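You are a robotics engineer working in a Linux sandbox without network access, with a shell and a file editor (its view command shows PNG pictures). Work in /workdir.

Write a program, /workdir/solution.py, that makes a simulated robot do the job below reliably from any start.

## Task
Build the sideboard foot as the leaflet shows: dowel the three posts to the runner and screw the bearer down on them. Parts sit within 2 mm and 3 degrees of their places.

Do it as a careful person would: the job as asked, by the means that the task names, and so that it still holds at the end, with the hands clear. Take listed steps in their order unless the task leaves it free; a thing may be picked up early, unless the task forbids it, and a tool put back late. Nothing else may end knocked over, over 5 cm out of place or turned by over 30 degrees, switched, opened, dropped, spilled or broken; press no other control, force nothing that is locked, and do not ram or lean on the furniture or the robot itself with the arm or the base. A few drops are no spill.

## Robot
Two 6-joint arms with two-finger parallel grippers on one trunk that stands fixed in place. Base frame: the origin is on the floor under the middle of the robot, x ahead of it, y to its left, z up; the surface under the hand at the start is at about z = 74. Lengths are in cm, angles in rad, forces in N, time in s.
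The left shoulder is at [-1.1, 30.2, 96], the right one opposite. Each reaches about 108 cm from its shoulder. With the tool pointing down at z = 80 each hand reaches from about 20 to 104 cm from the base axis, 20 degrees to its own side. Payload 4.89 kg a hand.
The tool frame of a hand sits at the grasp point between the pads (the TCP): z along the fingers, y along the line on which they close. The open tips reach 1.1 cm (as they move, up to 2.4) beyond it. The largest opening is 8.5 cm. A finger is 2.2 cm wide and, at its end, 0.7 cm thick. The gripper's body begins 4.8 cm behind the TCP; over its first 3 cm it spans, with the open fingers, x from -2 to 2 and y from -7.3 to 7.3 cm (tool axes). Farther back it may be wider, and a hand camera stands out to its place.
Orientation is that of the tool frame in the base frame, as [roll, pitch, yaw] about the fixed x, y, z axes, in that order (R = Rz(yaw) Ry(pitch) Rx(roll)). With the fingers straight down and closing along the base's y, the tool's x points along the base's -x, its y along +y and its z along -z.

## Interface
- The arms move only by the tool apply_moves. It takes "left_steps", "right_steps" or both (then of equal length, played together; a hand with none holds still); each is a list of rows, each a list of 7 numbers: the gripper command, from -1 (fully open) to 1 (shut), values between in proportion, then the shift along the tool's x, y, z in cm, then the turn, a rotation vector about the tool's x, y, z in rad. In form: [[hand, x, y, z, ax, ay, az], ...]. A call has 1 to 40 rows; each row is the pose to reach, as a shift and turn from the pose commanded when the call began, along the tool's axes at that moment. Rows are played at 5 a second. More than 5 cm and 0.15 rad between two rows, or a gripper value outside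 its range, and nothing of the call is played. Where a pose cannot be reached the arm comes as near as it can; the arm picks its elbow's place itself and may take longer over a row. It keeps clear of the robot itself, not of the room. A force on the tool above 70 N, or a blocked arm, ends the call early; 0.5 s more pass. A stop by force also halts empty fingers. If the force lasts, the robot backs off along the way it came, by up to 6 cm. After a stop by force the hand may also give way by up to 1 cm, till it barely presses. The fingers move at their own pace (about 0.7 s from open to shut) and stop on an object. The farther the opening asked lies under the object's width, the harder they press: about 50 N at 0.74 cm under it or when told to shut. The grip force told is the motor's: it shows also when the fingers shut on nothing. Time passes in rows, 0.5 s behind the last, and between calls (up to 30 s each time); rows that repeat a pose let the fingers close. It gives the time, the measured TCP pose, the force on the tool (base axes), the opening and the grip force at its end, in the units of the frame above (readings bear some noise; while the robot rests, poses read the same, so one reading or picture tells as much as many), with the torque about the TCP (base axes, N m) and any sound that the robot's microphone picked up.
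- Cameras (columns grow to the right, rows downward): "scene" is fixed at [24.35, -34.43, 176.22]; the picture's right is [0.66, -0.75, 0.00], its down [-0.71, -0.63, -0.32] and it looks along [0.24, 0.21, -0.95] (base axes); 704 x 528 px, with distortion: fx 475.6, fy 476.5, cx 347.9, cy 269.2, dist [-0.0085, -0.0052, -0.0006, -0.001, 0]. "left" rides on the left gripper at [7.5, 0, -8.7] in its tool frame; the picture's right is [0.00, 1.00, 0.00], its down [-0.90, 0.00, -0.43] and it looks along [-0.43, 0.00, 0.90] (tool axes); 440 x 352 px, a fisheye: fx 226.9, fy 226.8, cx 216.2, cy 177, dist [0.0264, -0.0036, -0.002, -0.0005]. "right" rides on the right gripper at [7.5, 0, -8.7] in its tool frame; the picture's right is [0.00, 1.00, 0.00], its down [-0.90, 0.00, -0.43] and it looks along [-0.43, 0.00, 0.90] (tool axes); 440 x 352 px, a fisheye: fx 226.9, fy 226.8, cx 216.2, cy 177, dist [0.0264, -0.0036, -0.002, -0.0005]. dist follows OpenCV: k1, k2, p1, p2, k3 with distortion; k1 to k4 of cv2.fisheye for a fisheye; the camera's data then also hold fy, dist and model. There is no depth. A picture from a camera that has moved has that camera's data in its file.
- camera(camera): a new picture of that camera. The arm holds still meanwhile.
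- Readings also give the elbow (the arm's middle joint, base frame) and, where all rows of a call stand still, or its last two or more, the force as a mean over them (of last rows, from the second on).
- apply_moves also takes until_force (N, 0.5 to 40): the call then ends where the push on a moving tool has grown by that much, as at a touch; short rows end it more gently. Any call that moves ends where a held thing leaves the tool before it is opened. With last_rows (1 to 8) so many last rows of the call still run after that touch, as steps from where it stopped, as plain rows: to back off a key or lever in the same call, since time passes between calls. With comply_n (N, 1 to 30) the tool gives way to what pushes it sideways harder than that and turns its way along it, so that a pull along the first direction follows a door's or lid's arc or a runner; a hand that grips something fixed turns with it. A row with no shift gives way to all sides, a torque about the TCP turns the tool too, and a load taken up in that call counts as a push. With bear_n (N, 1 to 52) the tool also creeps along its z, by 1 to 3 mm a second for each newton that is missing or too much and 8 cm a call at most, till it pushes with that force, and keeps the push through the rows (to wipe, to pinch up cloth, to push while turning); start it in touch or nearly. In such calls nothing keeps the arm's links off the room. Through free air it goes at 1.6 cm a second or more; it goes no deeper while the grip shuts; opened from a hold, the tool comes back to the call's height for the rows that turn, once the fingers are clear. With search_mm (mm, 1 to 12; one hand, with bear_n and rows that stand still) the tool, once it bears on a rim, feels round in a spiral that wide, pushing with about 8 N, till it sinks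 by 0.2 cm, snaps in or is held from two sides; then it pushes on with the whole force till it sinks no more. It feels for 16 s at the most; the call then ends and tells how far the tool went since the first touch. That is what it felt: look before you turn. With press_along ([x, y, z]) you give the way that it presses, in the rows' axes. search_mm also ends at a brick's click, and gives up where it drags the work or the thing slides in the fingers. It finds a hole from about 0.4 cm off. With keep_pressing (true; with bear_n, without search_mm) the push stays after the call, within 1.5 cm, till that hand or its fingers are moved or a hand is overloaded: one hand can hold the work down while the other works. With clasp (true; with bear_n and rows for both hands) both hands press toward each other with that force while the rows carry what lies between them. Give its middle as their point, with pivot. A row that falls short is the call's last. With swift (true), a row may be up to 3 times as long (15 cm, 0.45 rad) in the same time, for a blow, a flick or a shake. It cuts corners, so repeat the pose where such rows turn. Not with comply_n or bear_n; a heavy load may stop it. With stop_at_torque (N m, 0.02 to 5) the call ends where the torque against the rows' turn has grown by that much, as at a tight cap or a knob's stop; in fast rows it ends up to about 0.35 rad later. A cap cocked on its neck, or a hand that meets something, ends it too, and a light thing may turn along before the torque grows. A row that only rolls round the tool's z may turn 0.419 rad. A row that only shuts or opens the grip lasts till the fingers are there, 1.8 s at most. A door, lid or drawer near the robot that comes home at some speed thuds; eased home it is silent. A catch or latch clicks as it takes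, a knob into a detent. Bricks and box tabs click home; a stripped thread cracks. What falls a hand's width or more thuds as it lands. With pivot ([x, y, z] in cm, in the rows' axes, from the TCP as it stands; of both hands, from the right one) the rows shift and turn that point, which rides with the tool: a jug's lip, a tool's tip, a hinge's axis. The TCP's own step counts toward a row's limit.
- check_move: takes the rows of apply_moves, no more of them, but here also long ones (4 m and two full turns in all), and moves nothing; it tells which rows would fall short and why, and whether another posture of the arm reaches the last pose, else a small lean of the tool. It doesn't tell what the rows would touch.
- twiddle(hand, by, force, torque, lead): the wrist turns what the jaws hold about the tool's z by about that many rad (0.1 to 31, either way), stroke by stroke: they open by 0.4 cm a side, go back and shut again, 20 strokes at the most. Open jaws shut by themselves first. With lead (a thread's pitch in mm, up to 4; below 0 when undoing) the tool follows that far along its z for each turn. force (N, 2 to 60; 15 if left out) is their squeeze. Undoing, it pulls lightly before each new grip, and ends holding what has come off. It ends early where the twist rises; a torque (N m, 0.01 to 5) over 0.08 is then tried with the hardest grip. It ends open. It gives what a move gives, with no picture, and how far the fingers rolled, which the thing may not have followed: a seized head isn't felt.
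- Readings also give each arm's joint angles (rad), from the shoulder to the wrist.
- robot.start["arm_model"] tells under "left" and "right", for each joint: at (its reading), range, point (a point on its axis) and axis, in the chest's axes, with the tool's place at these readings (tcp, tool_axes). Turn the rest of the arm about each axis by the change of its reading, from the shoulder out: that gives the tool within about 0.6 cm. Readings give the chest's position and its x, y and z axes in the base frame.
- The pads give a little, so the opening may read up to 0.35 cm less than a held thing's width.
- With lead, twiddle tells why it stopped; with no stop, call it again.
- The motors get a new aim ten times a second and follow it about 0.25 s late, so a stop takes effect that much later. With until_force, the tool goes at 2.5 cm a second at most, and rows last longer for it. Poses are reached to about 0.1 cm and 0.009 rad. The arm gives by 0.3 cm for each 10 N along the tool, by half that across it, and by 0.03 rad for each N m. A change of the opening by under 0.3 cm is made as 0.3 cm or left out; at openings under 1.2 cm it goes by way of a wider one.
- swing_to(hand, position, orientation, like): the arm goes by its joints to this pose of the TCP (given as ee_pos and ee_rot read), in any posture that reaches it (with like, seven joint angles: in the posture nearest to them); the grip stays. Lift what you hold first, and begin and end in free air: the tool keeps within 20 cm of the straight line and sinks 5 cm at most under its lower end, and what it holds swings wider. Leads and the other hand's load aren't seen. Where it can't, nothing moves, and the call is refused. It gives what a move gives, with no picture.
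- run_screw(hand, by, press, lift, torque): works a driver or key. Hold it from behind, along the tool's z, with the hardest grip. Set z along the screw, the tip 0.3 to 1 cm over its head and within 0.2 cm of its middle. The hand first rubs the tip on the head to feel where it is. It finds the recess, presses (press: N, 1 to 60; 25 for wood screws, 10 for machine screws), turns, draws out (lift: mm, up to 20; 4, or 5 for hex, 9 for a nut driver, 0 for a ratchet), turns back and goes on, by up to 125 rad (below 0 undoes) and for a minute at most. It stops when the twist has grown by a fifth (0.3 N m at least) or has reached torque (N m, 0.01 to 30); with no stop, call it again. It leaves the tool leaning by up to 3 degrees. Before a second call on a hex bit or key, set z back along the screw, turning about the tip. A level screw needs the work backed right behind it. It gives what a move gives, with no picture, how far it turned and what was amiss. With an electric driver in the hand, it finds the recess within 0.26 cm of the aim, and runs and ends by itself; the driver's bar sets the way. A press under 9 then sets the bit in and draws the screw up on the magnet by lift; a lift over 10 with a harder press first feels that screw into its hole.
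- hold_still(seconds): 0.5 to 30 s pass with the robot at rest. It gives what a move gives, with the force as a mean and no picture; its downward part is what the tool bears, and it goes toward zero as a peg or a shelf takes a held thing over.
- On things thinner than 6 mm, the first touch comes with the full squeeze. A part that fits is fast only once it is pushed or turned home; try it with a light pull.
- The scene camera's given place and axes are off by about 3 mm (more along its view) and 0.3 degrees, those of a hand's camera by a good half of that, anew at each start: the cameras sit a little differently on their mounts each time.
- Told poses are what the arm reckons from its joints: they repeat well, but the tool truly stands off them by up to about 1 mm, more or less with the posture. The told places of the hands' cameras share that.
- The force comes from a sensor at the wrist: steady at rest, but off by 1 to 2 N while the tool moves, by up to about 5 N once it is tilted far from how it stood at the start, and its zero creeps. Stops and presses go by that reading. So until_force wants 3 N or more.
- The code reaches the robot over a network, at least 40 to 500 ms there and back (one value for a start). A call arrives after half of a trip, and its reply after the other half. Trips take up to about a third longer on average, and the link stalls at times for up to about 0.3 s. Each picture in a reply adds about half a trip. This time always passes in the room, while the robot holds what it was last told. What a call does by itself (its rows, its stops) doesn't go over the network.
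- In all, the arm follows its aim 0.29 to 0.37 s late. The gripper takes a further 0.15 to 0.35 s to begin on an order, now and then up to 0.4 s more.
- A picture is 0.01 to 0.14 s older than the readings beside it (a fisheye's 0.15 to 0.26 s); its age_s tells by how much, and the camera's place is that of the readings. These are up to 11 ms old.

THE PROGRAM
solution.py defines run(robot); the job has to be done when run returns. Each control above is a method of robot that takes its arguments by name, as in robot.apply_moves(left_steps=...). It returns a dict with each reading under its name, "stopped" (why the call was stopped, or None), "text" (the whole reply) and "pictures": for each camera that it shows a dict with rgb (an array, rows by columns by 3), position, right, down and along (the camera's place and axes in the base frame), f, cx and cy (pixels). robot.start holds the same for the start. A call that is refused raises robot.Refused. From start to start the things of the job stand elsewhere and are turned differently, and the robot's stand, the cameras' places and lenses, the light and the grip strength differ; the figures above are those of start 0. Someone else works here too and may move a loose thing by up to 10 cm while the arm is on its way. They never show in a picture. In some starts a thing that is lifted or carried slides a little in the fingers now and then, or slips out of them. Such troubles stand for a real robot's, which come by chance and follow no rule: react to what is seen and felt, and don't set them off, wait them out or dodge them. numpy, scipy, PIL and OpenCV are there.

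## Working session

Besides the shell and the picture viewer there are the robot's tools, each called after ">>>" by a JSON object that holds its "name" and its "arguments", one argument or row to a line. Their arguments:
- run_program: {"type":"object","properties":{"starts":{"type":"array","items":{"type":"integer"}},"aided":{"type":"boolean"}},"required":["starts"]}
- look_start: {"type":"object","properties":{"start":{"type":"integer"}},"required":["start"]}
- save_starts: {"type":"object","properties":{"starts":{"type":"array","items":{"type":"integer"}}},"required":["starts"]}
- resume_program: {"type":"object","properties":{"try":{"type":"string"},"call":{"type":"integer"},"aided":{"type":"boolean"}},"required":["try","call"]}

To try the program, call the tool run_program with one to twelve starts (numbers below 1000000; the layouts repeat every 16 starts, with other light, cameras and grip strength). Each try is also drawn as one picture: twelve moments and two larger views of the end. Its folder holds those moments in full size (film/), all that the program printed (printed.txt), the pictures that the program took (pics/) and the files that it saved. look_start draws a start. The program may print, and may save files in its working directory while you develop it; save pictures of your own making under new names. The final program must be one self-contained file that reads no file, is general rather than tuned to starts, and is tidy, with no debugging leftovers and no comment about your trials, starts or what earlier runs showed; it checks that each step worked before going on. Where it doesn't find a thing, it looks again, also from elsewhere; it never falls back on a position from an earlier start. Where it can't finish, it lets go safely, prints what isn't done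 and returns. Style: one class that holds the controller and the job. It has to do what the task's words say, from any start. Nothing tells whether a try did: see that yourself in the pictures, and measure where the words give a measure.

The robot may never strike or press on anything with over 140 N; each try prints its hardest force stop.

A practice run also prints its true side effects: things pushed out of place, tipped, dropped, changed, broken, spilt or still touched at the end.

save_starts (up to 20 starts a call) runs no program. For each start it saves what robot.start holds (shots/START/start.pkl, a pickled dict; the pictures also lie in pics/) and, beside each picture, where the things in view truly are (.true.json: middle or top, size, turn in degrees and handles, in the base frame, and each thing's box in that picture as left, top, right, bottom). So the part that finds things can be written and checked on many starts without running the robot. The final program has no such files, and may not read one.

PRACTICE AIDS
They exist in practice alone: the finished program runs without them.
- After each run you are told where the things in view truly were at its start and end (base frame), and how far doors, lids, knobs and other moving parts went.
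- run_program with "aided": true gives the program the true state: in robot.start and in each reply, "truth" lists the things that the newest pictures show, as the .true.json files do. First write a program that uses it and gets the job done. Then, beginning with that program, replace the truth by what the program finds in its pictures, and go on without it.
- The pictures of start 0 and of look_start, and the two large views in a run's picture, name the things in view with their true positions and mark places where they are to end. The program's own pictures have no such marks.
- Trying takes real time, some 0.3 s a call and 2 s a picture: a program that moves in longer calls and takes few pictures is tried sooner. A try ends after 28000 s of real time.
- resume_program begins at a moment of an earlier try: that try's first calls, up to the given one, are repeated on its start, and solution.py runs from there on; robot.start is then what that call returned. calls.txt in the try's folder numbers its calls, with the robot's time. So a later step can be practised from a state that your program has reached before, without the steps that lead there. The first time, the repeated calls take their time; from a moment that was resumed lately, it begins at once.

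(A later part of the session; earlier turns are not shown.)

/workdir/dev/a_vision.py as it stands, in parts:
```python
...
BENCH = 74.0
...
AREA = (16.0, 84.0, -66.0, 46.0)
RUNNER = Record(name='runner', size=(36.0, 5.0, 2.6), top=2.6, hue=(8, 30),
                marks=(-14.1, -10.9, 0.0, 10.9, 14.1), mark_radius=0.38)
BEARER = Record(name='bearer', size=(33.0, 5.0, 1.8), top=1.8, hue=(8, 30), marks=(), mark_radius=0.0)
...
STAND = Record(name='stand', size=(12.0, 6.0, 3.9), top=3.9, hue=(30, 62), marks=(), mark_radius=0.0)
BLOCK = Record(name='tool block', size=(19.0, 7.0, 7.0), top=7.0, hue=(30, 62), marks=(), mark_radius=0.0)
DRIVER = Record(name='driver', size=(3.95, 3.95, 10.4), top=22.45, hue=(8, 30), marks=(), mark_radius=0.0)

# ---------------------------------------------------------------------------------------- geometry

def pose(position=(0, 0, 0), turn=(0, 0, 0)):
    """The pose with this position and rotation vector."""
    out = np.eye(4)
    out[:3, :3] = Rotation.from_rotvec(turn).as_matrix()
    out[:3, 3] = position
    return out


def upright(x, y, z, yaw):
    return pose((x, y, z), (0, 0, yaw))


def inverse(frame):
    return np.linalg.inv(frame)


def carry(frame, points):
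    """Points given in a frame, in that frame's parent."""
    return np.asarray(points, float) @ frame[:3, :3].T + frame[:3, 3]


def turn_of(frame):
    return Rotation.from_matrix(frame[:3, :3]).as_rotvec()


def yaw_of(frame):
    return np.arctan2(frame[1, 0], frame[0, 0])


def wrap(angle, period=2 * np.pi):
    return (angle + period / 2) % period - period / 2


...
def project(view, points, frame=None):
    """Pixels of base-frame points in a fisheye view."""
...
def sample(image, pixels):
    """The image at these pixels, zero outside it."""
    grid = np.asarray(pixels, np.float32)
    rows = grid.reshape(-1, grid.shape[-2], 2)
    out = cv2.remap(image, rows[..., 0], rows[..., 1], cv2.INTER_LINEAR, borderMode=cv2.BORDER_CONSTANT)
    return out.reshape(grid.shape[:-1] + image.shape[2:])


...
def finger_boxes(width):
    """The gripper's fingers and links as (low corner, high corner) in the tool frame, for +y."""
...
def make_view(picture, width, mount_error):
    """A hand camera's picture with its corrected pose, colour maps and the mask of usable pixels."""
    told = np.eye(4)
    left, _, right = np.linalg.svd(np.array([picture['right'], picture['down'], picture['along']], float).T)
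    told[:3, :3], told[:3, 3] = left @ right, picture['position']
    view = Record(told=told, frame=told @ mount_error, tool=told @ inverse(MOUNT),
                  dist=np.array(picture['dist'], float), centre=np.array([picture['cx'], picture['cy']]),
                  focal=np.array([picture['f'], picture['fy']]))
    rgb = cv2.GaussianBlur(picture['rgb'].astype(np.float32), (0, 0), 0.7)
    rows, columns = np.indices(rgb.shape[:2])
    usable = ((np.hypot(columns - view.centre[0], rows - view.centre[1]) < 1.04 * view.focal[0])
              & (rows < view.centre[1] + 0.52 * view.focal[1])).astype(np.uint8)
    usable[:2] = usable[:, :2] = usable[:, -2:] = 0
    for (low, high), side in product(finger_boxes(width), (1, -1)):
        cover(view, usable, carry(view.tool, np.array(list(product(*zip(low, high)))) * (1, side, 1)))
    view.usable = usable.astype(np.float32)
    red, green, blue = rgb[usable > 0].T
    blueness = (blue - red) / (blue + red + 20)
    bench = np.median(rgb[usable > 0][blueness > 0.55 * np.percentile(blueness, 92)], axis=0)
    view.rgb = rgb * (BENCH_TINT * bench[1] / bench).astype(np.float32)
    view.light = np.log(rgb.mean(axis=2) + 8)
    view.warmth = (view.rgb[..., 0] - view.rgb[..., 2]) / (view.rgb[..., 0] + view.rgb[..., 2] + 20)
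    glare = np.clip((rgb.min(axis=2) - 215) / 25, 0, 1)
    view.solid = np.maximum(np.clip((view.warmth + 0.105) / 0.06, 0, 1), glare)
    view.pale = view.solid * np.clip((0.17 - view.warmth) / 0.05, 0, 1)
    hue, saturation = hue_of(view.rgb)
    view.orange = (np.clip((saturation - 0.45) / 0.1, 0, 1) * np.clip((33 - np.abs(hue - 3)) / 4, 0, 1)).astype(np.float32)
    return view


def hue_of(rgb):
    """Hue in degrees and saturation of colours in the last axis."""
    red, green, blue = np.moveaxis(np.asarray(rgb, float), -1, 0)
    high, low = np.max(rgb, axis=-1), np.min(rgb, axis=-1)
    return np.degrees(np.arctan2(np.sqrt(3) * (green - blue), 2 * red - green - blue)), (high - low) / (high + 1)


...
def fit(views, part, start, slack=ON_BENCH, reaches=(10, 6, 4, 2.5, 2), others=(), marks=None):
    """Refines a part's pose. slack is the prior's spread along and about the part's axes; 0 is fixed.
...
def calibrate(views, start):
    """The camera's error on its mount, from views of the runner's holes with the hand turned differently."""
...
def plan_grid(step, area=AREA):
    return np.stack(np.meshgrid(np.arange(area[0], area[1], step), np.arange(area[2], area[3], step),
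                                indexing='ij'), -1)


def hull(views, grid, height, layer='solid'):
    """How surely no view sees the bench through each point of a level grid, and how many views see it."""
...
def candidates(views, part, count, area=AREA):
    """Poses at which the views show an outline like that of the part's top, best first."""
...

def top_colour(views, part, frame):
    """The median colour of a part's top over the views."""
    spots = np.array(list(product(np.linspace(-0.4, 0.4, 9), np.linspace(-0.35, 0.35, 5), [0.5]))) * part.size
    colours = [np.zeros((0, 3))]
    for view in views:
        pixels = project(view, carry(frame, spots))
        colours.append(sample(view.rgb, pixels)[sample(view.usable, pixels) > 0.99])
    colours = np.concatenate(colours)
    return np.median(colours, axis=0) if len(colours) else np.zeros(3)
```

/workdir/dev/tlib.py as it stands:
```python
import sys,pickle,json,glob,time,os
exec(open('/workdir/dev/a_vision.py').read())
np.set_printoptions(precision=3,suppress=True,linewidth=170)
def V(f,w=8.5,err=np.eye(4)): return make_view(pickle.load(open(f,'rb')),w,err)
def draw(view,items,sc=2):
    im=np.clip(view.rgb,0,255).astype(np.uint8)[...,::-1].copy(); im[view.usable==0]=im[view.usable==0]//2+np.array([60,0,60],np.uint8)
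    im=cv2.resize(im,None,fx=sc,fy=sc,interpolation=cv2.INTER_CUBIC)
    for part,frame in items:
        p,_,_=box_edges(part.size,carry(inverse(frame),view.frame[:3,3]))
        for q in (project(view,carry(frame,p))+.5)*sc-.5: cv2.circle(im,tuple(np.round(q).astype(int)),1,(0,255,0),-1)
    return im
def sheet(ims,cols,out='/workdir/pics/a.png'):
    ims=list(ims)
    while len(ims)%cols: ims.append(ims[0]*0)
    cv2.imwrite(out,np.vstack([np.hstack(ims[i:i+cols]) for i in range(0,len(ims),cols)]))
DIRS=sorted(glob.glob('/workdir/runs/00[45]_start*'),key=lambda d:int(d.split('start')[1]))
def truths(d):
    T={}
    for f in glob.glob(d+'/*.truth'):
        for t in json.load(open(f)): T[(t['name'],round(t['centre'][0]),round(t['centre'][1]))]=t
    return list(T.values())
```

View /workdir/pics/a.png

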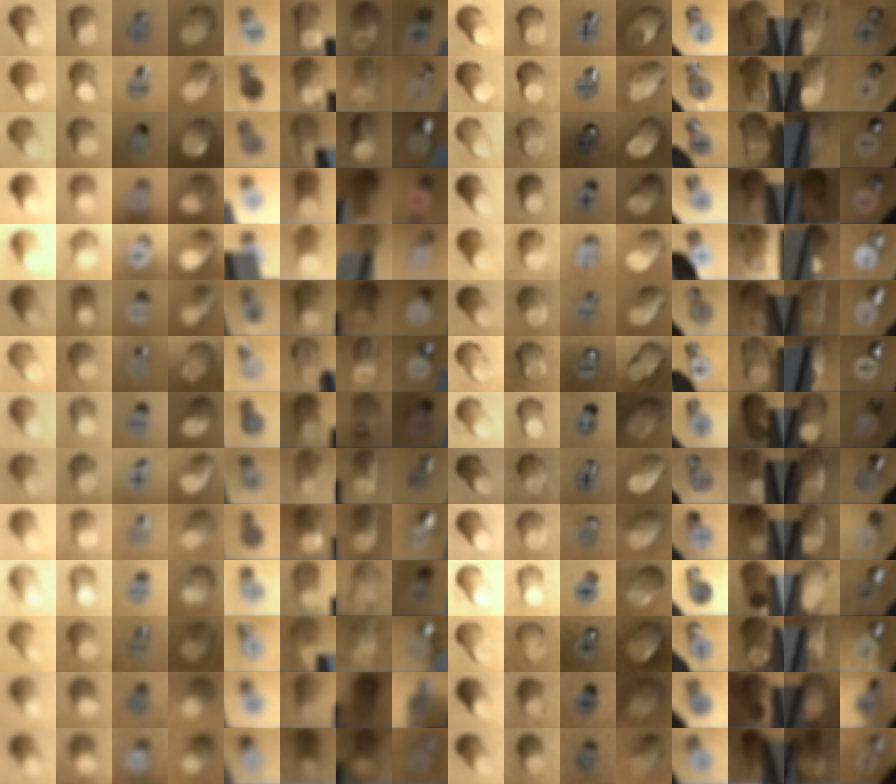

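```bash
cd /workdir; cat > dev/b_job.py <<'E'


# ---------------------------------------------------------------------------------------- the job

HANDS = ('left', 'right')
OPEN = 8.5
FLIP = np.diag([-1.0, 1.0, -1.0, 1.0])
SURVEY = (((54, 2, 108), (40, -40, 106)), ((68, 20, 108), (64, -36, 108)), ((40, 26, 106), (40, -12, 106)))
PARKING = {'left': (42, 34, 104), 'right': (38, -44, 106)}
SLOTS = tuple(product((-4.5, -1.5, 1.5, 4.5), (-1.5, 1.5)))
RUNNER_TOP = BENCH + 2.6


class Trouble(Exception):
    """A step cannot be finished."""


def pointing_down(point, yaw=0.0):
    """The tool pose with the fingers straight down; at yaw 0 the camera is on the robot's side."""
    return upright(*point, yaw) @ FLIP


def heading(tool):
    return np.arctan2(-tool[0, 1], tool[1, 1])


def raised(frame, height):
    return pose((0, 0, height)) @ frame


def at_height(frame, z):
    return raised(frame, z - frame[2, 3])


def between(start, goal, stride):
    """Poses along the straight way from start to goal, close enough for rows."""
    shift, turn = goal[:3, 3] - start[:3, 3], turn_of(inverse(start) @ goal)
    count = int(max(1, np.ceil(np.linalg.norm(shift) / stride), np.ceil(np.linalg.norm(turn) / 0.13)))
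    return [pose(share * shift) @ start @ pose(turn=share * turn) for share in np.arange(1, count + 1) / count]


def lattice(low, high):
    """Points spread over a box."""
    return np.array(list(product(*[np.linspace(a, b, int((b - a) / 2) + 2) for a, b in zip(low, high)])))


def hand_points(width):
    """Points all over the gripper, its camera and the wrist, in the tool frame."""
    fingers = np.vstack([lattice(*box) for box in finger_boxes(width)])
    return np.vstack([fingers, fingers * (1, -1, 1), lattice((4, -2, -12), (9.5, 2, -8)),
                      lattice((-4, -4, -26), (4, 4, -9))])


def gap(points, boxes):
    """The least distance from the points to the (size, pose) boxes."""
    outside = [np.abs(carry(inverse(frame), points)) - np.divide(size, 2) for size, frame in boxes]
    return min((np.linalg.norm(np.maximum(each, 0), axis=-1).min() for each in outside), default=np.inf)


class FootBuilder:
    """The controller of both arms and the job that they do."""

    def __init__(self, robot):
        self.robot = robot
        self.reading = robot.start
        self.aim = {hand: self.tool(hand) for hand in HANDS}
        self.opening = dict.fromkeys(HANDS, OPEN)
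        self.mount = {hand: np.eye(4) for hand in HANDS}
        self.held = dict.fromkeys(HANDS)
        self.things = []
        self.mounted = {}

    # ------------------------------------------------------------------------------------ moving

    def tool(self, hand):
        return pose(self.reading[f'{hand}_ee_pos'],
                    Rotation.from_euler('xyz', self.reading[f'{hand}_ee_rot']).as_rotvec())

    def width(self, hand):
        return self.reading[f'{hand}_width']

    def play(self, ways, **options):
        """Leads the hands through their lists of poses; tells why a call was stopped, or None."""
        length = max(map(len, ways.values()))
        for first in range(0, length, 22):
            rows = {}
            for hand, way in ways.items():
                stretch = [way[min(k, len(way) - 1)] for k in range(first, min(first + 22, length))]
                steps = [inverse(self.aim[hand]) @ goal for goal in stretch]
                grip = 1 - 2 * self.opening[hand] / OPEN
                rows[f'{hand}_steps'] = [[grip, *step[:3, 3].tolist(), *turn_of(step).tolist()] for step in steps]
                self.aim[hand] = stretch[-1]
            self.reading = self.robot.apply_moves(**rows, **options)
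            for hand in ways:
                off = np.linalg.norm(self.aim[hand][:3, 3] - self.tool(hand)[:3, 3])
                free = np.linalg.norm(self.reading[f'{hand}_ft_force']) < 5
                if self.reading['stopped'] or (free and off > 0.2):
                    self.aim[hand] = self.tool(hand)
            if self.reading['stopped']:
                return self.reading['stopped']
        return None

    def way(self, hand, goals, stride=4.0, rest=0):
        poses = [self.aim[hand]]
        for goal in goals:
            poses += between(poses[-1], goal, stride)
        return poses[1:] + poses[-1:] * rest

    def move(self, hand, *goals, stride=4.0, rest=0, **options):
        return self.play({hand: self.way(hand, goals, stride, rest)}, **options)

    def jaws(self, hand, opening):
        self.opening[hand] = opening
        self.play({hand: [self.aim[hand]] * 3})
        return self.width(hand)

    def settle(self, hand, goal, reach=0.0):
        """Brings the point at this reach along the tool to its goal as closely as the arm can."""
        point = (0, 0, reach)
        for _ in range(4):
            shift = carry(goal, point) - carry(self.tool(hand), point)
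            turn = turn_of(goal @ inverse(self.tool(hand)))
            if np.abs(shift[:2]).max() < 0.055 and np.abs(turn).max() < 0.009:
                break
            turned = pose(turn=turn * (np.abs(turn) > 0.005)) @ self.aim[hand]
            turned[:3, 3] += carry(self.aim[hand], point) - carry(turned, point) + shift * (0.8, 0.8, 0)
            self.move(hand, turned, rest=1)

    def lower(self, hand, z, force, stride=0.25):
        """Goes straight down to this height, or until the push has grown by this force; True at a touch."""
        return bool(self.move(hand, at_height(self.aim[hand], z), stride=stride, until_force=force))

    def boxes(self, *without):
        left_out = [*without, *self.held.values()]
        return [(thing.part.size, thing.frame) for thing in self.things
                if not any(thing is other for other in left_out)]

    def room(self, hand, tools, *without):
        """How near the hand and its load come to the things on the bench at these poses."""
        points = hand_points(self.opening[hand])
        load = self.held[hand]
        if load:
            size = np.array(load.part.size)
            points = np.vstack([points, carry(load.in_hand, lattice(-size / 2, size / 2))])
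        return gap(np.vstack([carry(tool, points) for tool in tools]), self.boxes(*without))

    def travel(self, hand, goal, rest=2):
        """Goes up, across at the lowest clear height, and down to the goal."""
        start = self.aim[hand]
        middle = pointing_down((start[:3, 3] + goal[:3, 3]) / 2, (heading(start) + heading(goal)) / 2)
        needed = min(2.0, self.room(hand, [start]), self.room(hand, [goal])) - 0.2
        for z in np.arange(max(start[2, 3], goal[2, 3]), 130, 2.0):
            first, second, third = (at_height(each, z) for each in (start, middle, goal))
            if self.room(hand, between(first, second, 2) + between(second, third, 2)) > needed:
                break
        stops = [first] * bool(z > start[2, 3] + 0.1) + [second, third] + [goal] * bool(z > goal[2, 3] + 0.1)
        return self.move(hand, *stops, rest=rest)

    def park(self, hand):
        self.travel(hand, pointing_down(PARKING[hand]), rest=0)

    # ------------------------------------------------------------------------------------ looking

    def look(self, hand):
        return make_view(self.robot.camera(camera=hand)['pictures'][hand], self.width(hand), self.mount[hand])

    def view_from(self, hand, goal):
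        self.travel(hand, goal)
        return self.look(hand)

    def search(self, views, parts, count, area=AREA):
        """The things of these kinds that the views show, best first."""
        found = []
        for part in parts:
            for start in candidates(views, part, count, area):
                seen = fit(views, part, start, reaches=(5, 4, 2.5, 2))
                hue = hue_of(top_colour(views, part, seen.frame))[0]
                if seen.quality > 0.35 and (not part.hue or part.hue[0] < hue < part.hue[1]):
                    found.append(seen)
        return sorted(found, key=lambda seen: -seen.quality)

    def refit(self, thing, views, **options):
        seen = fit(views, thing.part, thing.frame, others=self.covers(thing), **options)
        thing.frame, thing.quality, thing.marks = seen.frame, seen.quality, seen.marks
        return seen

    def covers(self, thing):
        """The boxes of the things that may hide this one from above."""
        top = thing.frame[2, 3] + thing.part.size[2] / 2
        boxes = [(other.part.size, other.frame) for other in self.things
                 if other is not thing and all(other is not load for load in self.held.values())
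                 and other.frame[2, 3] + other.part.size[2] / 2 > top + 0.1]
        return boxes + [(load.part.size, self.tool(hand) @ load.in_hand)
                        for hand, load in self.held.items() if load and load is not thing]

    def survey(self):
        self.play({hand: self.way(hand, [at_height(self.aim[hand], 108)]) for hand in HANDS})
        views = []
        for places in SURVEY:
            self.play({hand: self.way(hand, [pointing_down(place)], rest=2) for hand, place in zip(HANDS, places)})
            views += [self.look(hand) for hand in HANDS]
        self.overview = views
        boards = self.search(views, [RUNNER, BEARER], 3, (16, 70, -35, 15))
        self.runner = next(seen for seen in boards if seen.part is RUNNER and len(seen.marks) >= 2)
        self.things = [self.runner]
        self.bearer = self.adopt(seen for seen in boards if seen.part is BEARER)
        self.block = self.adopt(self.search(views, [BLOCK], 4, (16, 84, -66, 0)))
        self.stand = self.adopt(self.search(views, [STAND], 5, (16, 84, -66, 0)))
        posts = self.search(views, [WIDE, NARROW], 6, (16, 84, -5, 36))
        self.posts = [self.adopt(posts) for _ in range(3)]
        grid = plan_grid(0.25)
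        orange = sum(np.prod(hull(views, grid, z, 'orange'), axis=0) for z in (88, 91.5, 95))
        sides = [self.block.frame @ upright(x, 0, DRIVER.top - 5.2 - 3.5, 0) for x in (-4.2, 4.2)]
        sides.sort(key=lambda side: -orange[np.linalg.norm(grid - side[:2, 3], axis=2) < 2.5].sum())
        self.driver = Record(part=DRIVER, frame=sides[0])
        self.spare = Record(part=Record(name='hand driver', size=(3.4, 3.4, 13.0)), frame=at_height(sides[1], 87.3))
        self.things += [self.driver, self.spare]

    def adopt(self, found):
        """Takes the first of the found things that stands clear of the known ones."""
        for seen in found:
            if gap(carry(seen.frame, lattice(*np.outer((-0.4, 0.4), seen.part.size))), self.boxes()) > 0:
                self.things.append(seen)
                return seen
        raise Trouble('not found')

    def over_runner(self, x, z, turn=0.0):
        return pointing_down([*carry(self.runner.frame, (x, 0, 0))[:2], z], yaw_of(self.runner.frame) + np.pi / 2 + turn)

    def calibrate_camera(self, hand):
        views = [self.view_from(hand, self.over_runner(*place)) for place in ((0, 86, 0), (-7, 86, 1.1), (-7, 86, -1.1))]
        self.refit(self.runner, views)
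        self.mount[hand], self.runner.frame, errors = calibrate(views, self.runner.frame)
        print('calibration', hand, len(errors), errors.std())

    def sort_posts(self):
        for post in self.posts:
            view = self.view_from('left', pointing_down([*post.frame[:2, 3], 88]))
            views = [view, *[v for v in self.overview if np.linalg.norm(v.frame[:2, 3] - post.frame[:2, 3]) < 30]]
            best = max((fit(views, part, post.frame @ pose(turn=(0, 0, turn)), reaches=(8, 6, 4, 2.5, 2))
                        for part in (WIDE, NARROW) for turn in (0, np.pi / 2)), key=lambda seen: seen.quality)
            vars(post).update(vars(best))
            print('post', post.part.name, post.quality, post.frame[:2, 3])

    def sort_slots(self):
        self.opening['right'] = OPEN
        yaw = wrap(yaw_of(self.stand.frame) + np.pi / 2, np.pi)
        views = [self.view_from('right', pointing_down([*self.stand.frame[:2, 3], 87], yaw) @ pose((ahead, side, 0)))
                 for ahead, side in ((-2, 2.5), (-2, -2.5), (-5, 0))]
        self.refit(self.stand, views)
        ring = np.array([(np.cos(a), np.sin(a), 0) for a in np.arange(0, 6.2, 0.4)])
        grey = {}
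        for slot in SLOTS:
            spots = carry(self.stand.frame, np.array([0.22 * ring, 0.8 * ring]) + (*slot, 2.8))
            colours = np.array([sample(view.rgb, project(view, spots)) for view in views])
            yellow = np.median(np.log((colours[..., 1] + 5) / (colours[..., 2] + 5)), axis=2)
            grey[slot] = np.mean(yellow[:, 1] - yellow[:, 0])
        print('slots', {k: round(float(v), 2) for k, v in grey.items()})
        order = sorted(SLOTS, key=grey.get)
        self.dowel_slots, self.screw_slots = sorted(order[:5]), sorted(order[5:])

    # ------------------------------------------------------------------------------------ dowels

    def take_dowel(self):
        slot = self.dowel_slots.pop(0)
        self.opening['right'] = 2.4

        def grasp():
            return pointing_down([*carry(self.stand.frame, (*slot, 0))[:2], 80.6],
                                 wrap(yaw_of(self.stand.frame) + np.pi / 2, np.pi))
        self.refit(self.stand, [self.view_from('right', raised(grasp(), 6) @ pose((-2, 0, 0)))])
        self.move('right', raised(grasp(), 2), rest=1)
        self.lower('right', 80.6, 8, 0.5)
        self.settle('right', grasp(), 2.0)
        self.jaws('right', 0)
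        self.look('right')
        place = at_height(upright(*carry(self.stand.frame, (*slot, 0)), heading(self.tool('right'))), 77.8)
        in_hand = inverse(self.tool('right')) @ place
        in_hand[1, 3] = 0
        self.held['right'] = Record(part=DOWEL, in_hand=in_hand)
        self.move('right', raised(self.aim['right'], 2), stride=0.5)
        self.move('right', raised(self.aim['right'], 2))

    def set_dowel(self, x):
        self.take_dowel()
        dowel = self.held['right']
        self.refit(self.runner, [self.view_from('right', self.over_runner(x, 85) @ pose((-2, 0, 0)))])
        print('runner', self.runner.quality, self.runner.marks, 'in hand', dowel.in_hand[:3, 3])
        goal = self.over_runner(x, RUNNER_TOP + 4.3 + 0.3) @ pose((-dowel.in_hand[0, 3], 0, 0))
        self.move('right', goal, stride=2, rest=1)
        self.settle('right', goal, 4.3)
        self.look('right')
        self.push_dowel(x)

    def push_dowel(self, x):
        self.lower('right', 79.2, 15, 0.1)
        self.look('right')
        self.jaws('right', 2.4)
        dowel, self.held['right'] = self.held['right'], None
        self.move('right', at_height(self.aim['right'], 83.0), stride=2)
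        self.jaws('right', 0)
        self.lower('right', 79.5, 35, 0.15)
        self.move('right', at_height(self.aim['right'], 84.0), stride=2)


DOWEL = Record(name='dowel', size=(0.8, 0.8, 3.0))
E
cat > dev/dbg.py <<'E'


import pickle, json, time, inspect
np.set_printoptions(precision=2, suppress=True, linewidth=200)
class Spy:
    def __init__(s, robot): s.r = robot; s.n = 0; s.start = robot.start; s.Refused = robot.Refused; s.truth = {}; s.quiet = False
    def __getattr__(s, name):
        f = getattr(s.r, name)
        def call(**kw):
            res = f(**kw); s.n += 1
            who = '<'.join(fr.function for fr in inspect.stack()[1:7] if fr.function not in ('play', 'move', 'run', 'call', '<listcomp>', '<module>', 'look', 'main'))
            if name == 'camera':
                d = dict(res['pictures'][kw['camera']]); d['who'] = who; d['truth'] = res.get('truth'); d['width'] = s.last[kw['camera'] + '_width'] if kw['camera'] != 'scene' else 0
                pickle.dump(d, open(f'v{s.n:03d}.pkl', 'wb')); s.seen = res.get('truth') or []
                print(f'#{s.n} pic {kw["camera"][0]} {who}')
            elif 'left_ee_pos' in res:
                s.last = res
                hs = [h for h in HANDS if h + '_steps' in kw or kw.get('hand') == h] or HANDS
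                for h in hs:
                    print(f"#{s.n} t{res['t']:.0f} {h[0]} {who[:40]}", np.array(res[h + '_ee_pos']), 'F', np.array(res[h + '_ft_force']), 'w', res[h + '_width'], 'g', round(res[h + '_grip_force']), (res['stopped'] or '')[:150].replace('the force on the tool changed by as much as was asked; the commanded pose now lies on the row\'s line, as far along as the tool got', 'TOUCH'))
                for l in res['text'].split('\n'):
                    if not l.startswith(('t:', 'left_', 'right_', 'chest', 'stopped in', 'stops so far', 'truth')) and l.strip(): print('      |', l[:400])
            return res
        return call
    def show(s, *names):
        for t in s.seen:
            if any(n in t['name'] for n in names): print('      T', t['name'], t['centre'], t.get('yaw'), t.get('tilt'), t.get('foot_top_z'))
def save(b, tag):
    d = {k: v for k, v in vars(b).items() if k != 'robot'}
    d['parts'] = {k: v for k, v in globals().items() if isinstance(v, Record) and k.isupper()}
    pickle.dump(d, open(f'state_{tag}.pkl', 'wb')); print('STATE', tag, 'call', b.robot.n)
def load(b, path, n=0):
    d = pickle.load(open(path, 'rb')); old = d.pop('parts'); vars(b).update(d); b.reading = {**b.reading, **b.robot.start}; b.robot.last = b.reading; b.robot.n = n
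    for t in b.things + [h for h in b.held.values() if h]:
        for k, v in old.items():
            if t.part is v and k in globals(): t.part = globals()[k]
E
cat > dev/e1.py <<'E'
def run(robot):
    r = Spy(robot); r.last = robot.start; b = FootBuilder(r)
    b.survey()
    for t in b.things: print(t.part.name, t.frame[:3, 3], np.degrees(yaw_of(t.frame)), getattr(t, 'quality', ''))
    b.park('right'); b.calibrate_camera('left'); b.sort_posts(); b.park('left')
    b.calibrate_camera('right'); b.sort_slots(); b.look('right'); save(b, 'a')
    def steps(x):
        for i in range(14):
            b.move('right', raised(b.aim['right'], -0.15), rest=2)
            if b.reading['right_ft_force'][2] > 22: break
        b.look('right'); r.show('dowel')
        b.jaws('right', 2.4); b.held['right'] = None
        b.move('right', at_height(b.aim['right'], 83.0), stride=2); b.jaws('right', 0)
        b.lower('right', 79.5, 5, 0.15)
        for i in range(10):
            b.move('right', raised(b.aim['right'], -0.25), rest=2)
            if b.reading['right_ft_force'][2] > 45: break
        b.move('right', at_height(b.aim['right'], 85.0), stride=2, rest=2); b.look('right'); r.show('dowel', 'runner')
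    b.push_dowel = steps; b.set_dowel(-14.1); del b.push_dowel
    b.set_dowel(-10.9); b.jaws('right', 8.5); b.look('right'); r.show('dowel', 'runner'); b.park('right'); b.look('right'); save(b, 'b')
E
cat dev/a_vision.py dev/b_job.py dev/dbg.py dev/e1.py > solution.py; python3 -c "import ast;ast.parse(open('solution.py').read())"
```

```text
(no output)
```

>>> {"name": "run_program", "arguments": {
  "starts": [5],
  "aided": true
}}

```text
start 5: the program crashed; ended at 10 s after 10 calls; force stops 0; side effects: none; picture: runs/006_start5/film.png
truly, at the start (base frame, cm): foot runner middle [49.8, -6.0, 75.3], turned -94.0 degrees; wide post middle [42.8, 24.5, 77.0], turned 179.0 degrees; narrow post middle [56.9, 23.7, 77.0], turned -178.0 degrees; wide post middle [67.6, 11.7, 77.0], turned 158.0 degrees; foot bearer middle [37.3, -2.6, 74.9], turned -79.0 degrees; wooden dowel middle [33.8, -32.1, 77.8], turned -85.0 degrees; wooden dowel middle [34.1, -35.1, 77.8], turned -85.0 degrees; wood screw middle [34.4, -38.1, 76.6], turned -85.0 degrees; wooden dowel middle [34.6, -41.1, 77.8], turned -85.0 degrees; wood screw middle [36.9, -31.9, 76.6], turned -85.0 degrees; wooden dowel middle [37.1, -34.9, 77.8], turned -85.0 degrees; wooden dowel middle [37.3, -37.8, 77.8], turned -85.0 degrees; wood screw middle [37.6, -40.8, 76.6], turned -85.0 degrees; cross screwdriver middle [50.3, -44.4, 84.1], turned -114.0 degrees; electric cross screwdriver middle [53.7, -36.7, 89.9], turned -114.0 degrees; way bar (green end pushed in: it drives in; red: o middle [53.3, -36.5, 84.8], slid to 0.5 (shut -0.5, open 0.5)
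truly, at the end (base frame, cm): foot runner middle [49.8, -6.0, 75.3], turned -94.0 degrees; wide post middle [42.8, 24.5, 77.0], turned 179.0 degrees; narrow post middle [56.9, 23.7, 77.0], turned -178.0 degrees; wide post middle [67.6, 11.7, 77.0], turned 158.0 degrees; foot bearer middle [37.3, -2.6, 74.9], turned -79.0 degrees; wooden dowel middle [33.8, -32.1, 77.8], turned -85.0 degrees; wooden dowel middle [34.1, -35.1, 77.8], turned -85.0 degrees; wood screw middle [34.4, -38.1, 76.6], turned -85.0 degrees; wooden dowel middle [34.6, -41.1, 77.8], turned -85.0 degrees; wooden dowel middle [37.1, -34.9, 77.8], turned -85.0 degrees; wooden dowel middle [37.3, -37.8, 77.8], turned -85.0 degrees; wood screw middle [37.6, -40.8, 76.6], turned -85.0 degrees; electric cross screwdriver middle [53.7, -36.7, 89.9], turned -114.0 degrees; striped model door middle [48.7, 42.5, 79.5], turned -90.0 degrees; striped model door middle [52.2, 42.5, 79.5], turned -90.0 degrees; wide back panel middle [55.7, 42.5, 79.5], turned -90.0 degrees
truly, parts that move: way bar (green end pushed in: it drives in; red: o slides from -5 (shut) to 5 (open) mm: 5 at the start, 5 to 5 on the way, 5 at the end; electric cross screwdriver shaft turns from 0 (shut) to 360 (open) degrees: -0 at the start, -0 to -0 on the way, -0 at the end
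#1 t2 l survey<_run_code<_run_module_as_main [ 56.03   0.87 108.  ] F [-0.1 -0.1  0. ] w 8.51 g 0 
#1 t2 r survey<_run_code<_run_module_as_main [ 46.8  -49.38 108.03] F [ 0.2 -0.2  0. ] w 8.51 g 0 
      | left joints allow a turn about the tool's z of: [3.491, -2.443]
      | right joints allow a turn about the tool's z of: [3.491, -2.443]
#2 t3 l survey<_run_code<_run_module_as_main [ 54.03   1.96 107.96] F [-0.4  0.4 -0.5] w 8.51 g 0 
#2 t3 r survey<_run_code<_run_module_as_main [ 39.97 -40.01 106.05] F [0.8 0.2 1.2] w 8.51 g 0 
      | left joints allow a turn about the tool's z of: [3.491, -2.443]
      | right joints allow a turn about the tool's z of: [3.316, -2.618]
#3 pic l survey<_run_code<_run_module_as_main
#4 pic r survey<_run_code<_run_module_as_main
#5 t6 l survey<_run_code<_run_module_as_main [ 68.02  19.99 108.01] F [-0.7 -0.5 -0.7] w 8.51 g 0 
#5 t6 r survey<_run_code<_run_module_as_main [ 64.02 -36.06 107.99] F [0.2 0.6 0.3] w 8.51 g 0 
      | left joints allow a turn about the tool's z of: [3.142, -2.793]
      | right joints allow a turn about the tool's z of: [3.142, -2.793]
#6 pic l survey<_run_code<_run_module_as_main
#7 pic r survey<_run_code<_run_module_as_main
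#8 t10 l survey<_run_code<_run_module_as_main [ 39.97  25.98 106.04] F [ 0.1  0.2 -1. ] w 8.51 g 0 
#8 t10 r survey<_run_code<_run_module_as_main [ 40.01 -11.97 106.07] F [0.5 0.2 0.8] w 8.51 g 0 
      | left joints allow a turn about the tool's z of: [3.142, -2.967]
      | right joints allow a turn about the tool's z of: [2.618, -3.491]
#9 pic l survey<_run_code<_run_module_as_main
#10 pic r survey<_run_code<_run_module_as_main
Traceback (most recent call last):
  File "solution.py", line 747, in run
    b.survey()
    ~~~~~~~~^^
  File "solution.py", line 609, in survey
    self.block = self.adopt(self.search(views, [BLOCK], 4, (16, 84, -66, 0)))
                 ~~~~~~~~~~^^^^^^^^^^^^^^^^^^^^^^^^^^^^^^^^^^^^^^^^^^^^^^^^^^
  File "solution.py", line 627, in adopt
    raise Trouble('not found')
<run_path>.Trouble: not found
```

```bash
cd /workdir; python3 - <<'E'
s=open('dev/dbg.py').read()
s=s.replace("class Spy:","""LOG = open('log.txt', 'a', buffering=1); say = print
def print(*a, **k): say(*a, **k, file=LOG)
class Spy:""")
s=s.replace("'look', 'main')","'look', 'main', '_run_code', '_run_module_code', 'run_path', '_run_module_as_main', '<genexpr>', '<lambda>')")
s=s.replace("'stops so far', 'truth')","'stops so far', 'truth', 'left joints allow', 'right joints allow')")
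open('dev/dbg.py','w').write(s)
E
cat >> dev/tlib.py <<'E'
def RV(run,n,err=np.eye(4)):
    d=pickle.load(open(glob.glob(f'/workdir/runs/{run}*')[0]+f'/v{n:03d}.pkl','rb')); v=make_view(d,d['width'],err); v.truth=d['truth']; v.who=d['who']; return v
E
cat > dev/t6.py <<'E'
exec(open('/workdir/dev/tlib.py').read())
def spot(vs,layer):
    grid=plan_grid(0.25); score=0
    for z in (87.5,90,92.5):
        o,c=hull(vs,grid,z,layer); score=score+o*np.minimum(c,2)/6
    score=cv2.GaussianBlur(score,(0,0),5); cell=np.unravel_index(np.argmax(score),score.shape); b=score[cell]
    score[np.linalg.norm(grid-grid[cell],axis=2)<7]=0
    return grid[cell],b,score.max()
sets=[([V(f'{d}/{n}.pkl') for n in ('sL1','sL2','sR1','sR2')],truths(d)) for d in DIRS]
vs=[RV('006',n) for n in (3,4,6,7,9,10)]; sets.append((vs,sum([v.truth for v in vs],[])))
for vs,T in sets:
    g=lambda n:[t for t in T if t['name']==n][0]
    t=g('electric cross screwdriver'); p,b,n=spot(vs,'orange')
    s=f"drv {b:.2f} {n:.2f} {p-t['centre'][:2]}"
    t0=time.time()
    near=[v for v in vs if np.linalg.norm(v.frame[:2,3]-p)<40]
    tall=[((4.6,4.6,15),upright(*p,89,0))]
    rs=sorted((fit(near,BLOCK,upright(*p,77.5,a)@pose((4.2,0,0)),reaches=(7,4,2.5),others=tall) for a in np.arange(-np.pi,np.pi,np.pi/10)),key=lambda r:-r.quality)
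    for r in rs[:4]: s+=f" | q{r.quality:.2f} a{np.degrees(wrap(yaw_of(r.frame)-np.radians(t['yaw']))):.0f} {carry(r.frame,(-4.2,0,0))[:2]-t['centre'][:2]}"
    print(s,f'{time.time()-t0:.1f}')
sheet([draw(v,[],1) for v in vs],3)
E
python3 dev/t6.py
```

```text
drv 0.57 0.48 [-0.5 -0.2] | q0.78 a0 [ 0.005 -0.41 ] | q0.70 a0 [ 0.011 -0.414] | q0.47 a87 [2.401 0.498] | q0.45 a88 [2.474 0.588] 0.7
drv 0.86 0.47 [1.7 0. ] | q0.81 a-1 [ 0.363 -0.231] | q0.67 a-0 [ 0.386 -0.238] | q0.59 a-2 [ 0.278 -0.17 ] | q0.43 a88 [2.787 0.068] 0.4
drv 0.76 0.47 [-0.25  0.4 ] | q0.92 a-0 [-0.175 -0.056] | q0.80 a-1 [-0.2   -0.044] | q0.43 a87 [2.07  0.289] | q0.33 a-18 [-0.803  0.258] 0.4
drv 0.35 0.34 [ 18.   -22.85] | q0.18 a-160 [ 17.278 -23.146] | q0.18 a-171 [ 18.417 -23.996] | q0.17 a129 [ 18.233 -23.289] | q0.14 a85 [ 18.229 -22.993] 0.2
drv 0.62 0.28 [-1.  -0.1] | q0.83 a0 [ 0.057 -0.234] | q0.78 a1 [ 0.039 -0.247] | q0.34 a-13 [-0.222 -0.16 ] | q0.24 a76 [0.542 0.228] 0.7
drv 0.83 0.46 [0.55 0.2 ] | q0.82 a0 [-0.103 -0.222] | q0.68 a-0 [-0.11 -0.25] | q0.43 a90 [2.285 0.711] | q0.34 a90 [2.274 0.72 ] 0.4
drv 0.48 0.43 [-1.25 -0.4 ] | q0.89 a0 [-0.088  0.015] | q0.65 a-1 [-0.139 -0.048] | q0.25 a179 [-0.043 -0.208] | q0.24 a-176 [-0.171 -0.322] 0.7
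drv 0.54 0.41 [ 0.5 -0.9] | q0.88 a0 [ 0.175 -0.191] | q0.36 a18 [ 0.652 -0.363] | q0.26 a180 [ 0.395 -1.017] | q0.24 a41 [ 0.023 -0.412] 0.5
drv 0.43 0.38 [  7.8 -39.6] | q0.24 a175 [  8.345 -39.47 ] | q0.21 a-145 [  7.249 -39.351] | q0.21 a146 [  7.787 -39.877] | q0.20 a141 [  7.885 -39.977] 0.2
drv 0.59 0.34 [-1.3  -0.75] | q0.80 a-1 [-0.112 -0.45 ] | q0.55 a-4 [-0.348 -0.38 ] | q0.25 a-179 [ 1.314 -5.184] | q0.24 a179 [ 0.181 -1.814] 0.6
drv 0.64 0.37 [-0.95 -0.1 ] | q0.80 a0 [ 0.068 -0.28 ] | q0.48 a-2 [-0.086 -0.34 ] | q0.34 a68 [ 0.264 -0.155] | q0.27 a66 [ 0.14  -0.204] 0.6
drv 0.58 0.48 [-2.35 -0.1 ] | q0.96 a0 [ 0.076 -0.069] | q0.88 a0 [ 0.078 -0.068] | q0.34 a-90 [-1.588  1.499] | q0.33 a-77 [-0.522  0.485] 0.4
drv 0.47 0.45 [-29.95  48.3 ] | q0.36 a-25 [-31.989  46.744] | q0.34 a-24 [-31.366  50.789] | q0.31 a154 [-31.643  46.815] | q0.27 a75 [-30.344  41.941] 0.6
drv 0.82 0.35 [-0.2 -0.4] | q0.49 a-0 [ 0.06  -0.149] | q0.37 a-1 [ 0.044 -0.099] | q0.24 a-64 [ 0.085 -0.315] | q0.23 a-50 [ 0.359 -0.599] 0.4
drv 0.58 0.38 [0.05 0.2 ] | q0.77 a-0 [-0.145 -0.013] | q0.58 a-0 [-0.104  0.02 ] | q0.32 a91 [2.207 0.973] | q0.27 a-26 [ 0.222 -0.287] 0.8
```

View /workdir/pics/a.png

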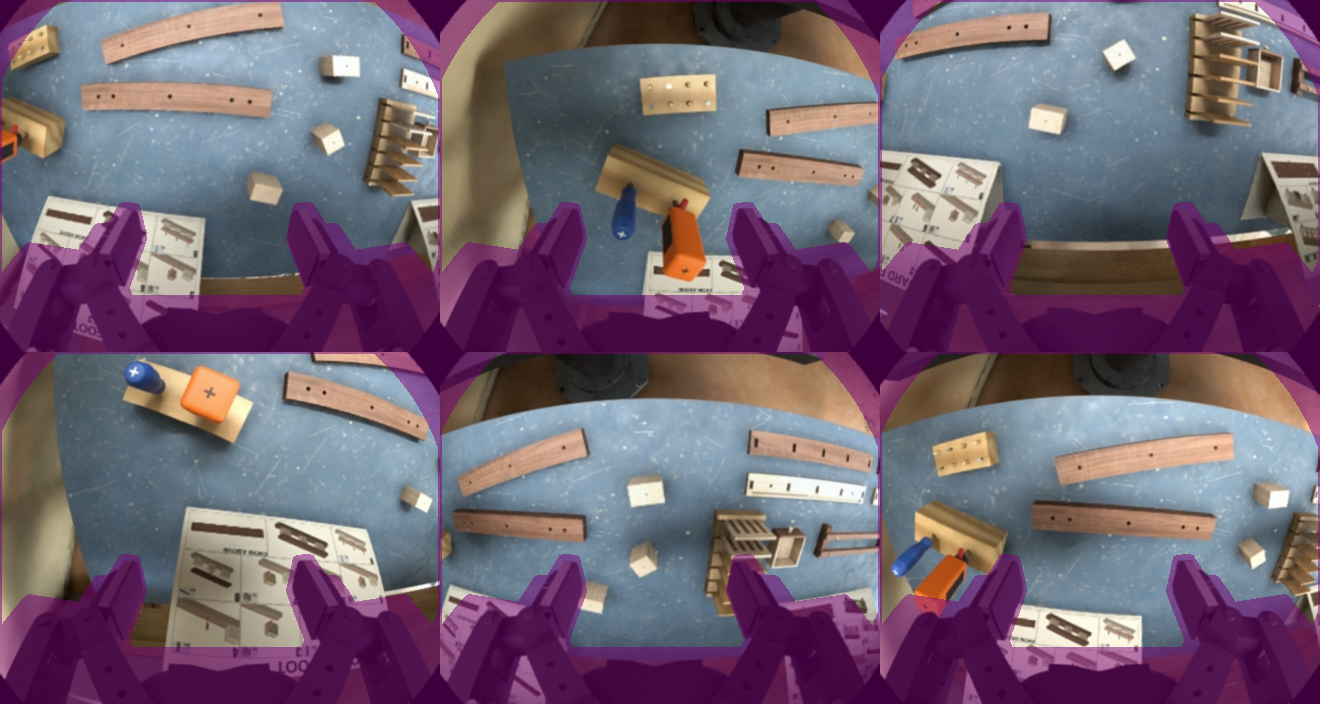

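```bash
cd /workdir; python3 - <<'E'
s=open('dev/a_vision.py').read()
s=s.replace("np.clip((saturation - 0.45) / 0.1, 0, 1) * np.clip((33 - np.abs(hue - 3)) / 4, 0, 1)","np.clip((saturation - 0.6) / 0.12, 0, 1) * np.clip((13 - np.abs(hue - 19)) / 3, 0, 1)")
s=s.replace('''def top_colour(''','''def driver_spots(views, count):
    """Places at which the views show something tall and orange, best first."""
    grid, score, spots = plan_grid(0.25), 0, []
    for z in (88.0, 91.0, 94.0):
        points = np.dstack([grid, np.full(grid.shape[:2], z)])
        orange = [sample(view.orange * view.usable, project(view, points)) for view in views]
        score = score + (np.sum(orange, axis=0) - 0.7 * np.max(orange, axis=0)) * hull(views, grid, z)[0]
    score = cv2.GaussianBlur(score, (0, 0), 5)
    while len(spots) < count and score.max() > 0.1:
        spots.append(grid[np.unravel_index(np.argmax(score), score.shape)])
        score[np.linalg.norm(grid - spots[-1], axis=2) < 5] = 0
    return spots


def fit_block(views, spot):
    """The tool block under a driver at this place; the driver stands at its -x end."""
    near = [view for view in views if np.linalg.norm(view.frame[:2, 3] - spot) < 40]
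    starts = [upright(*spot, BENCH + 3.5, yaw) @ pose((DRIVER_SEAT, 0, 0)) for yaw in np.arange(-np.pi, np.pi, 0.3)]
    return max((fit(near, BLOCK, start, reaches=(7, 4, 2.5), others=[((4.6, 4.6, 15), upright(*spot, 89, 0))])
                for start in starts), key=lambda seen: seen.quality)


def top_colour(''')
s=s.replace("""

# ---------------------------------------------------------------------------------------- geometry""","""DRIVER_SEAT = 4.2


# ---------------------------------------------------------------------------------------- geometry""")
open('dev/a_vision.py','w').write(s)
s=open('dev/b_job.py').read()
s=s.replace("self.block = self.adopt(self.search(views, [BLOCK], 4, (16, 84, -66, 0)))","self.block = self.adopt(seen for seen in (fit_block(views, spot) for spot in driver_spots(views, 3)) if seen.quality > 0.45)")
a=s.index("        grid = plan_grid(0.25)\n"); b=s.index("        self.driver = Record")
s=s[:a]+"        sides = [self.block.frame @ upright(x, 0, DRIVER.top - 5.2 - 3.5, 0) for x in (-DRIVER_SEAT, DRIVER_SEAT)]\n"+s[b:]
open('dev/b_job.py','w').write(s)
E
cat > dev/t6.py <<'E'
exec(open('/workdir/dev/tlib.py').read())
sets=[([V(f'{d}/{n}.pkl') for n in ('sL1','sL2','sR1','sR2')],truths(d)) for d in DIRS]
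vs=[RV('006',n) for n in (3,4,6,7,9,10)]; sets.append((vs,sum([v.truth for v in vs],[])))
for vs,T in sets:
    g=lambda n:[t for t in T if t['name']==n][0]
    t=g('electric cross screwdriver'); s=''
    for p in driver_spots(vs,2):
        r=fit_block(vs,p); s+=f" | {p-t['centre'][:2]} q{r.quality:.2f} a{np.degrees(wrap(yaw_of(r.frame)-np.radians(t['yaw']))):.0f} {carry(r.frame,(-4.2,0,0))[:2]-t['centre'][:2]}"
    print(s)
E
python3 dev/t6.py; cat dev/a_vision.py dev/b_job.py dev/dbg.py dev/e1.py > solution.py
```

```text
 | [-0.75  0.05] q0.77 a0 [ 0.013 -0.42 ] | [ 2.5  -3.95] q0.81 a0 [-0.01  -0.422]
 | [1.45 0.  ] q0.77 a-1 [ 0.353 -0.231] | [-3.55  0.25] q0.39 a3 [-0.298  0.029]
 | [-0.5  0.4] q0.88 a-0 [-0.18  -0.049] | [ 4.5  -0.35] q0.27 a-53 [ 3.697 -0.578]
 | [-0.5  -0.85] q0.71 a1 [ 0.198 -0.437] | [-23.25  43.15] q0.29 a-87 [-22.152  38.257]
 | [-1.   -0.35] q0.82 a1 [ 0.058 -0.243] | [ 2.   -4.35] q0.44 a7 [ 0.418 -0.472]
 | [ 1.05 -0.3 ] q0.86 a-0 [-0.098 -0.223] | [-3.95 -0.05] q0.30 a-36 [-3.045  0.275]
 | [-1.   -0.15] q0.92 a0 [-0.073  0.013] | [ 4.   -0.15] q0.66 a-1 [0.06 0.01]
 | [ 0.25 -0.9 ] q0.89 a0 [ 0.175 -0.191] | [ 4.25 -3.9 ] q0.36 a91 [ 3.454 -4.802]
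 | [-0.95 -0.1 ] q0.73 a0 [-0.039 -0.185] | [3.05 2.9 ] q0.27 a150 [1.504 2.51 ]
 | [-0.8  -0.75] q0.80 a-1 [-0.117 -0.445] | [3.7 1.5] q0.35 a-7 [3.455 0.328]
 | [-0.95 -0.1 ] q0.78 a0 [ 0.065 -0.281] | [ 2.05 -4.1 ] q0.52 a0 [-0.219 -3.028]
 | [-2.1   0.15] q0.96 a0 [ 0.075 -0.072] | [ 2.9  -0.35] q0.96 a0 [ 0.048 -0.07 ]
 | [-29.45  49.05] q0.36 a-26 [-31.129  49.324] | [-29.2   11.55] q0.33 a43 [-30.749   8.235]
 | [-0.7  -0.65] q0.53 a0 [ 0.031 -0.236] | [4.3 0.1] q0.34 a-1 [3.568 0.33 ]
 | [-0.7   0.45] q0.69 a0 [-0.191 -0.007] | [ 3.8 -1.8] q0.34 a9 [ 2.159 -0.955]
```

>>> {"name": "run_program", "arguments": {
  "starts": [5],
  "aided": true
}}

```text
start 5: the program ran to its end; ended at 166 s after 105 calls; force stops 0; side effects: none; picture: runs/007_start5/film.png
truly, at the start (base frame, cm): foot runner middle [49.8, -6.0, 75.3], turned -94.0 degrees; wide post middle [42.8, 24.5, 77.0], turned 179.0 degrees; narrow post middle [56.9, 23.7, 77.0], turned -178.0 degrees; wide post middle [67.6, 11.7, 77.0], turned 158.0 degrees; foot bearer middle [37.3, -2.6, 74.9], turned -79.0 degrees; wooden dowel middle [33.8, -32.1, 77.8], turned -85.0 degrees; wooden dowel middle [34.1, -35.1, 77.8], turned -85.0 degrees; wood screw middle [34.4, -38.1, 76.6], turned -85.0 degrees; wooden dowel middle [34.6, -41.1, 77.8], turned -85.0 degrees; wood screw middle [36.9, -31.9, 76.6], turned -85.0 degrees; wooden dowel middle [37.1, -34.9, 77.8], turned -85.0 degrees; wooden dowel middle [37.3, -37.8, 77.8], turned -85.0 degrees; wood screw middle [37.6, -40.8, 76.6], turned -85.0 degrees; cross screwdriver middle [50.3, -44.4, 84.1], turned -114.0 degrees; electric cross screwdriver middle [53.7, -36.7, 89.9], turned -114.0 degrees; way bar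 (green end pushed in: it drives in; red: o middle [53.3, -36.5, 84.8], slid to 0.5 (shut -0.5, open 0.5)
truly, at the end (base frame, cm): foot runner middle [49.8, -5.9, 75.3], turned -94.0 degrees; wide post middle [42.8, 24.5, 77.0], turned 179.0 degrees; narrow post middle [56.9, 23.7, 77.0], turned -178.0 degrees; wide post middle [67.6, 11.7, 77.0], turned 158.0 degrees; foot bearer middle [37.3, -2.6, 74.9], turned -79.0 degrees; wooden dowel middle [50.8, 8.1, 76.5], turned -94.0 degrees; wooden dowel middle [50.6, 4.9, 76.9], turned -94.0 degrees; electric cross screwdriver middle [53.7, -36.7, 89.9], turned -114.0 degrees; cross screwdriver middle [50.3, -44.4, 84.1], turned -114.0 degrees; striped model door middle [48.7, 42.5, 79.5], turned -90.0 degrees; way bar (green end pushed in: it drives in; red: o middle [53.3, -36.5, 84.8], slid to 0.5 (shut -0.5, open 0.5); striped model door middle [52.2, 42.5, 79.5], turned -90.0 degrees; wide back panel middle [55.7, 42.5, 79.5], turned -90.0 degrees; narrow back panel middle [59.2, 42.5, 79.5], turned -90.0 degrees; screw stand middle [35.7, -36.5, 75.9], turned -85.0 degrees; tool block middle [52.0, -40.7, 77.5], turned -114.0 degrees
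truly, parts that move: way bar (green end pushed in: it drives in; red: o slides from -5 (shut) to 5 (open) mm: 5 at the start, 5 to 5 on the way, 5 at the end; electric cross screwdriver shaft turns from 0 (shut) to 360 (open) degrees: -0 at the start, -0 to -0 on the way, -0 at the end
```

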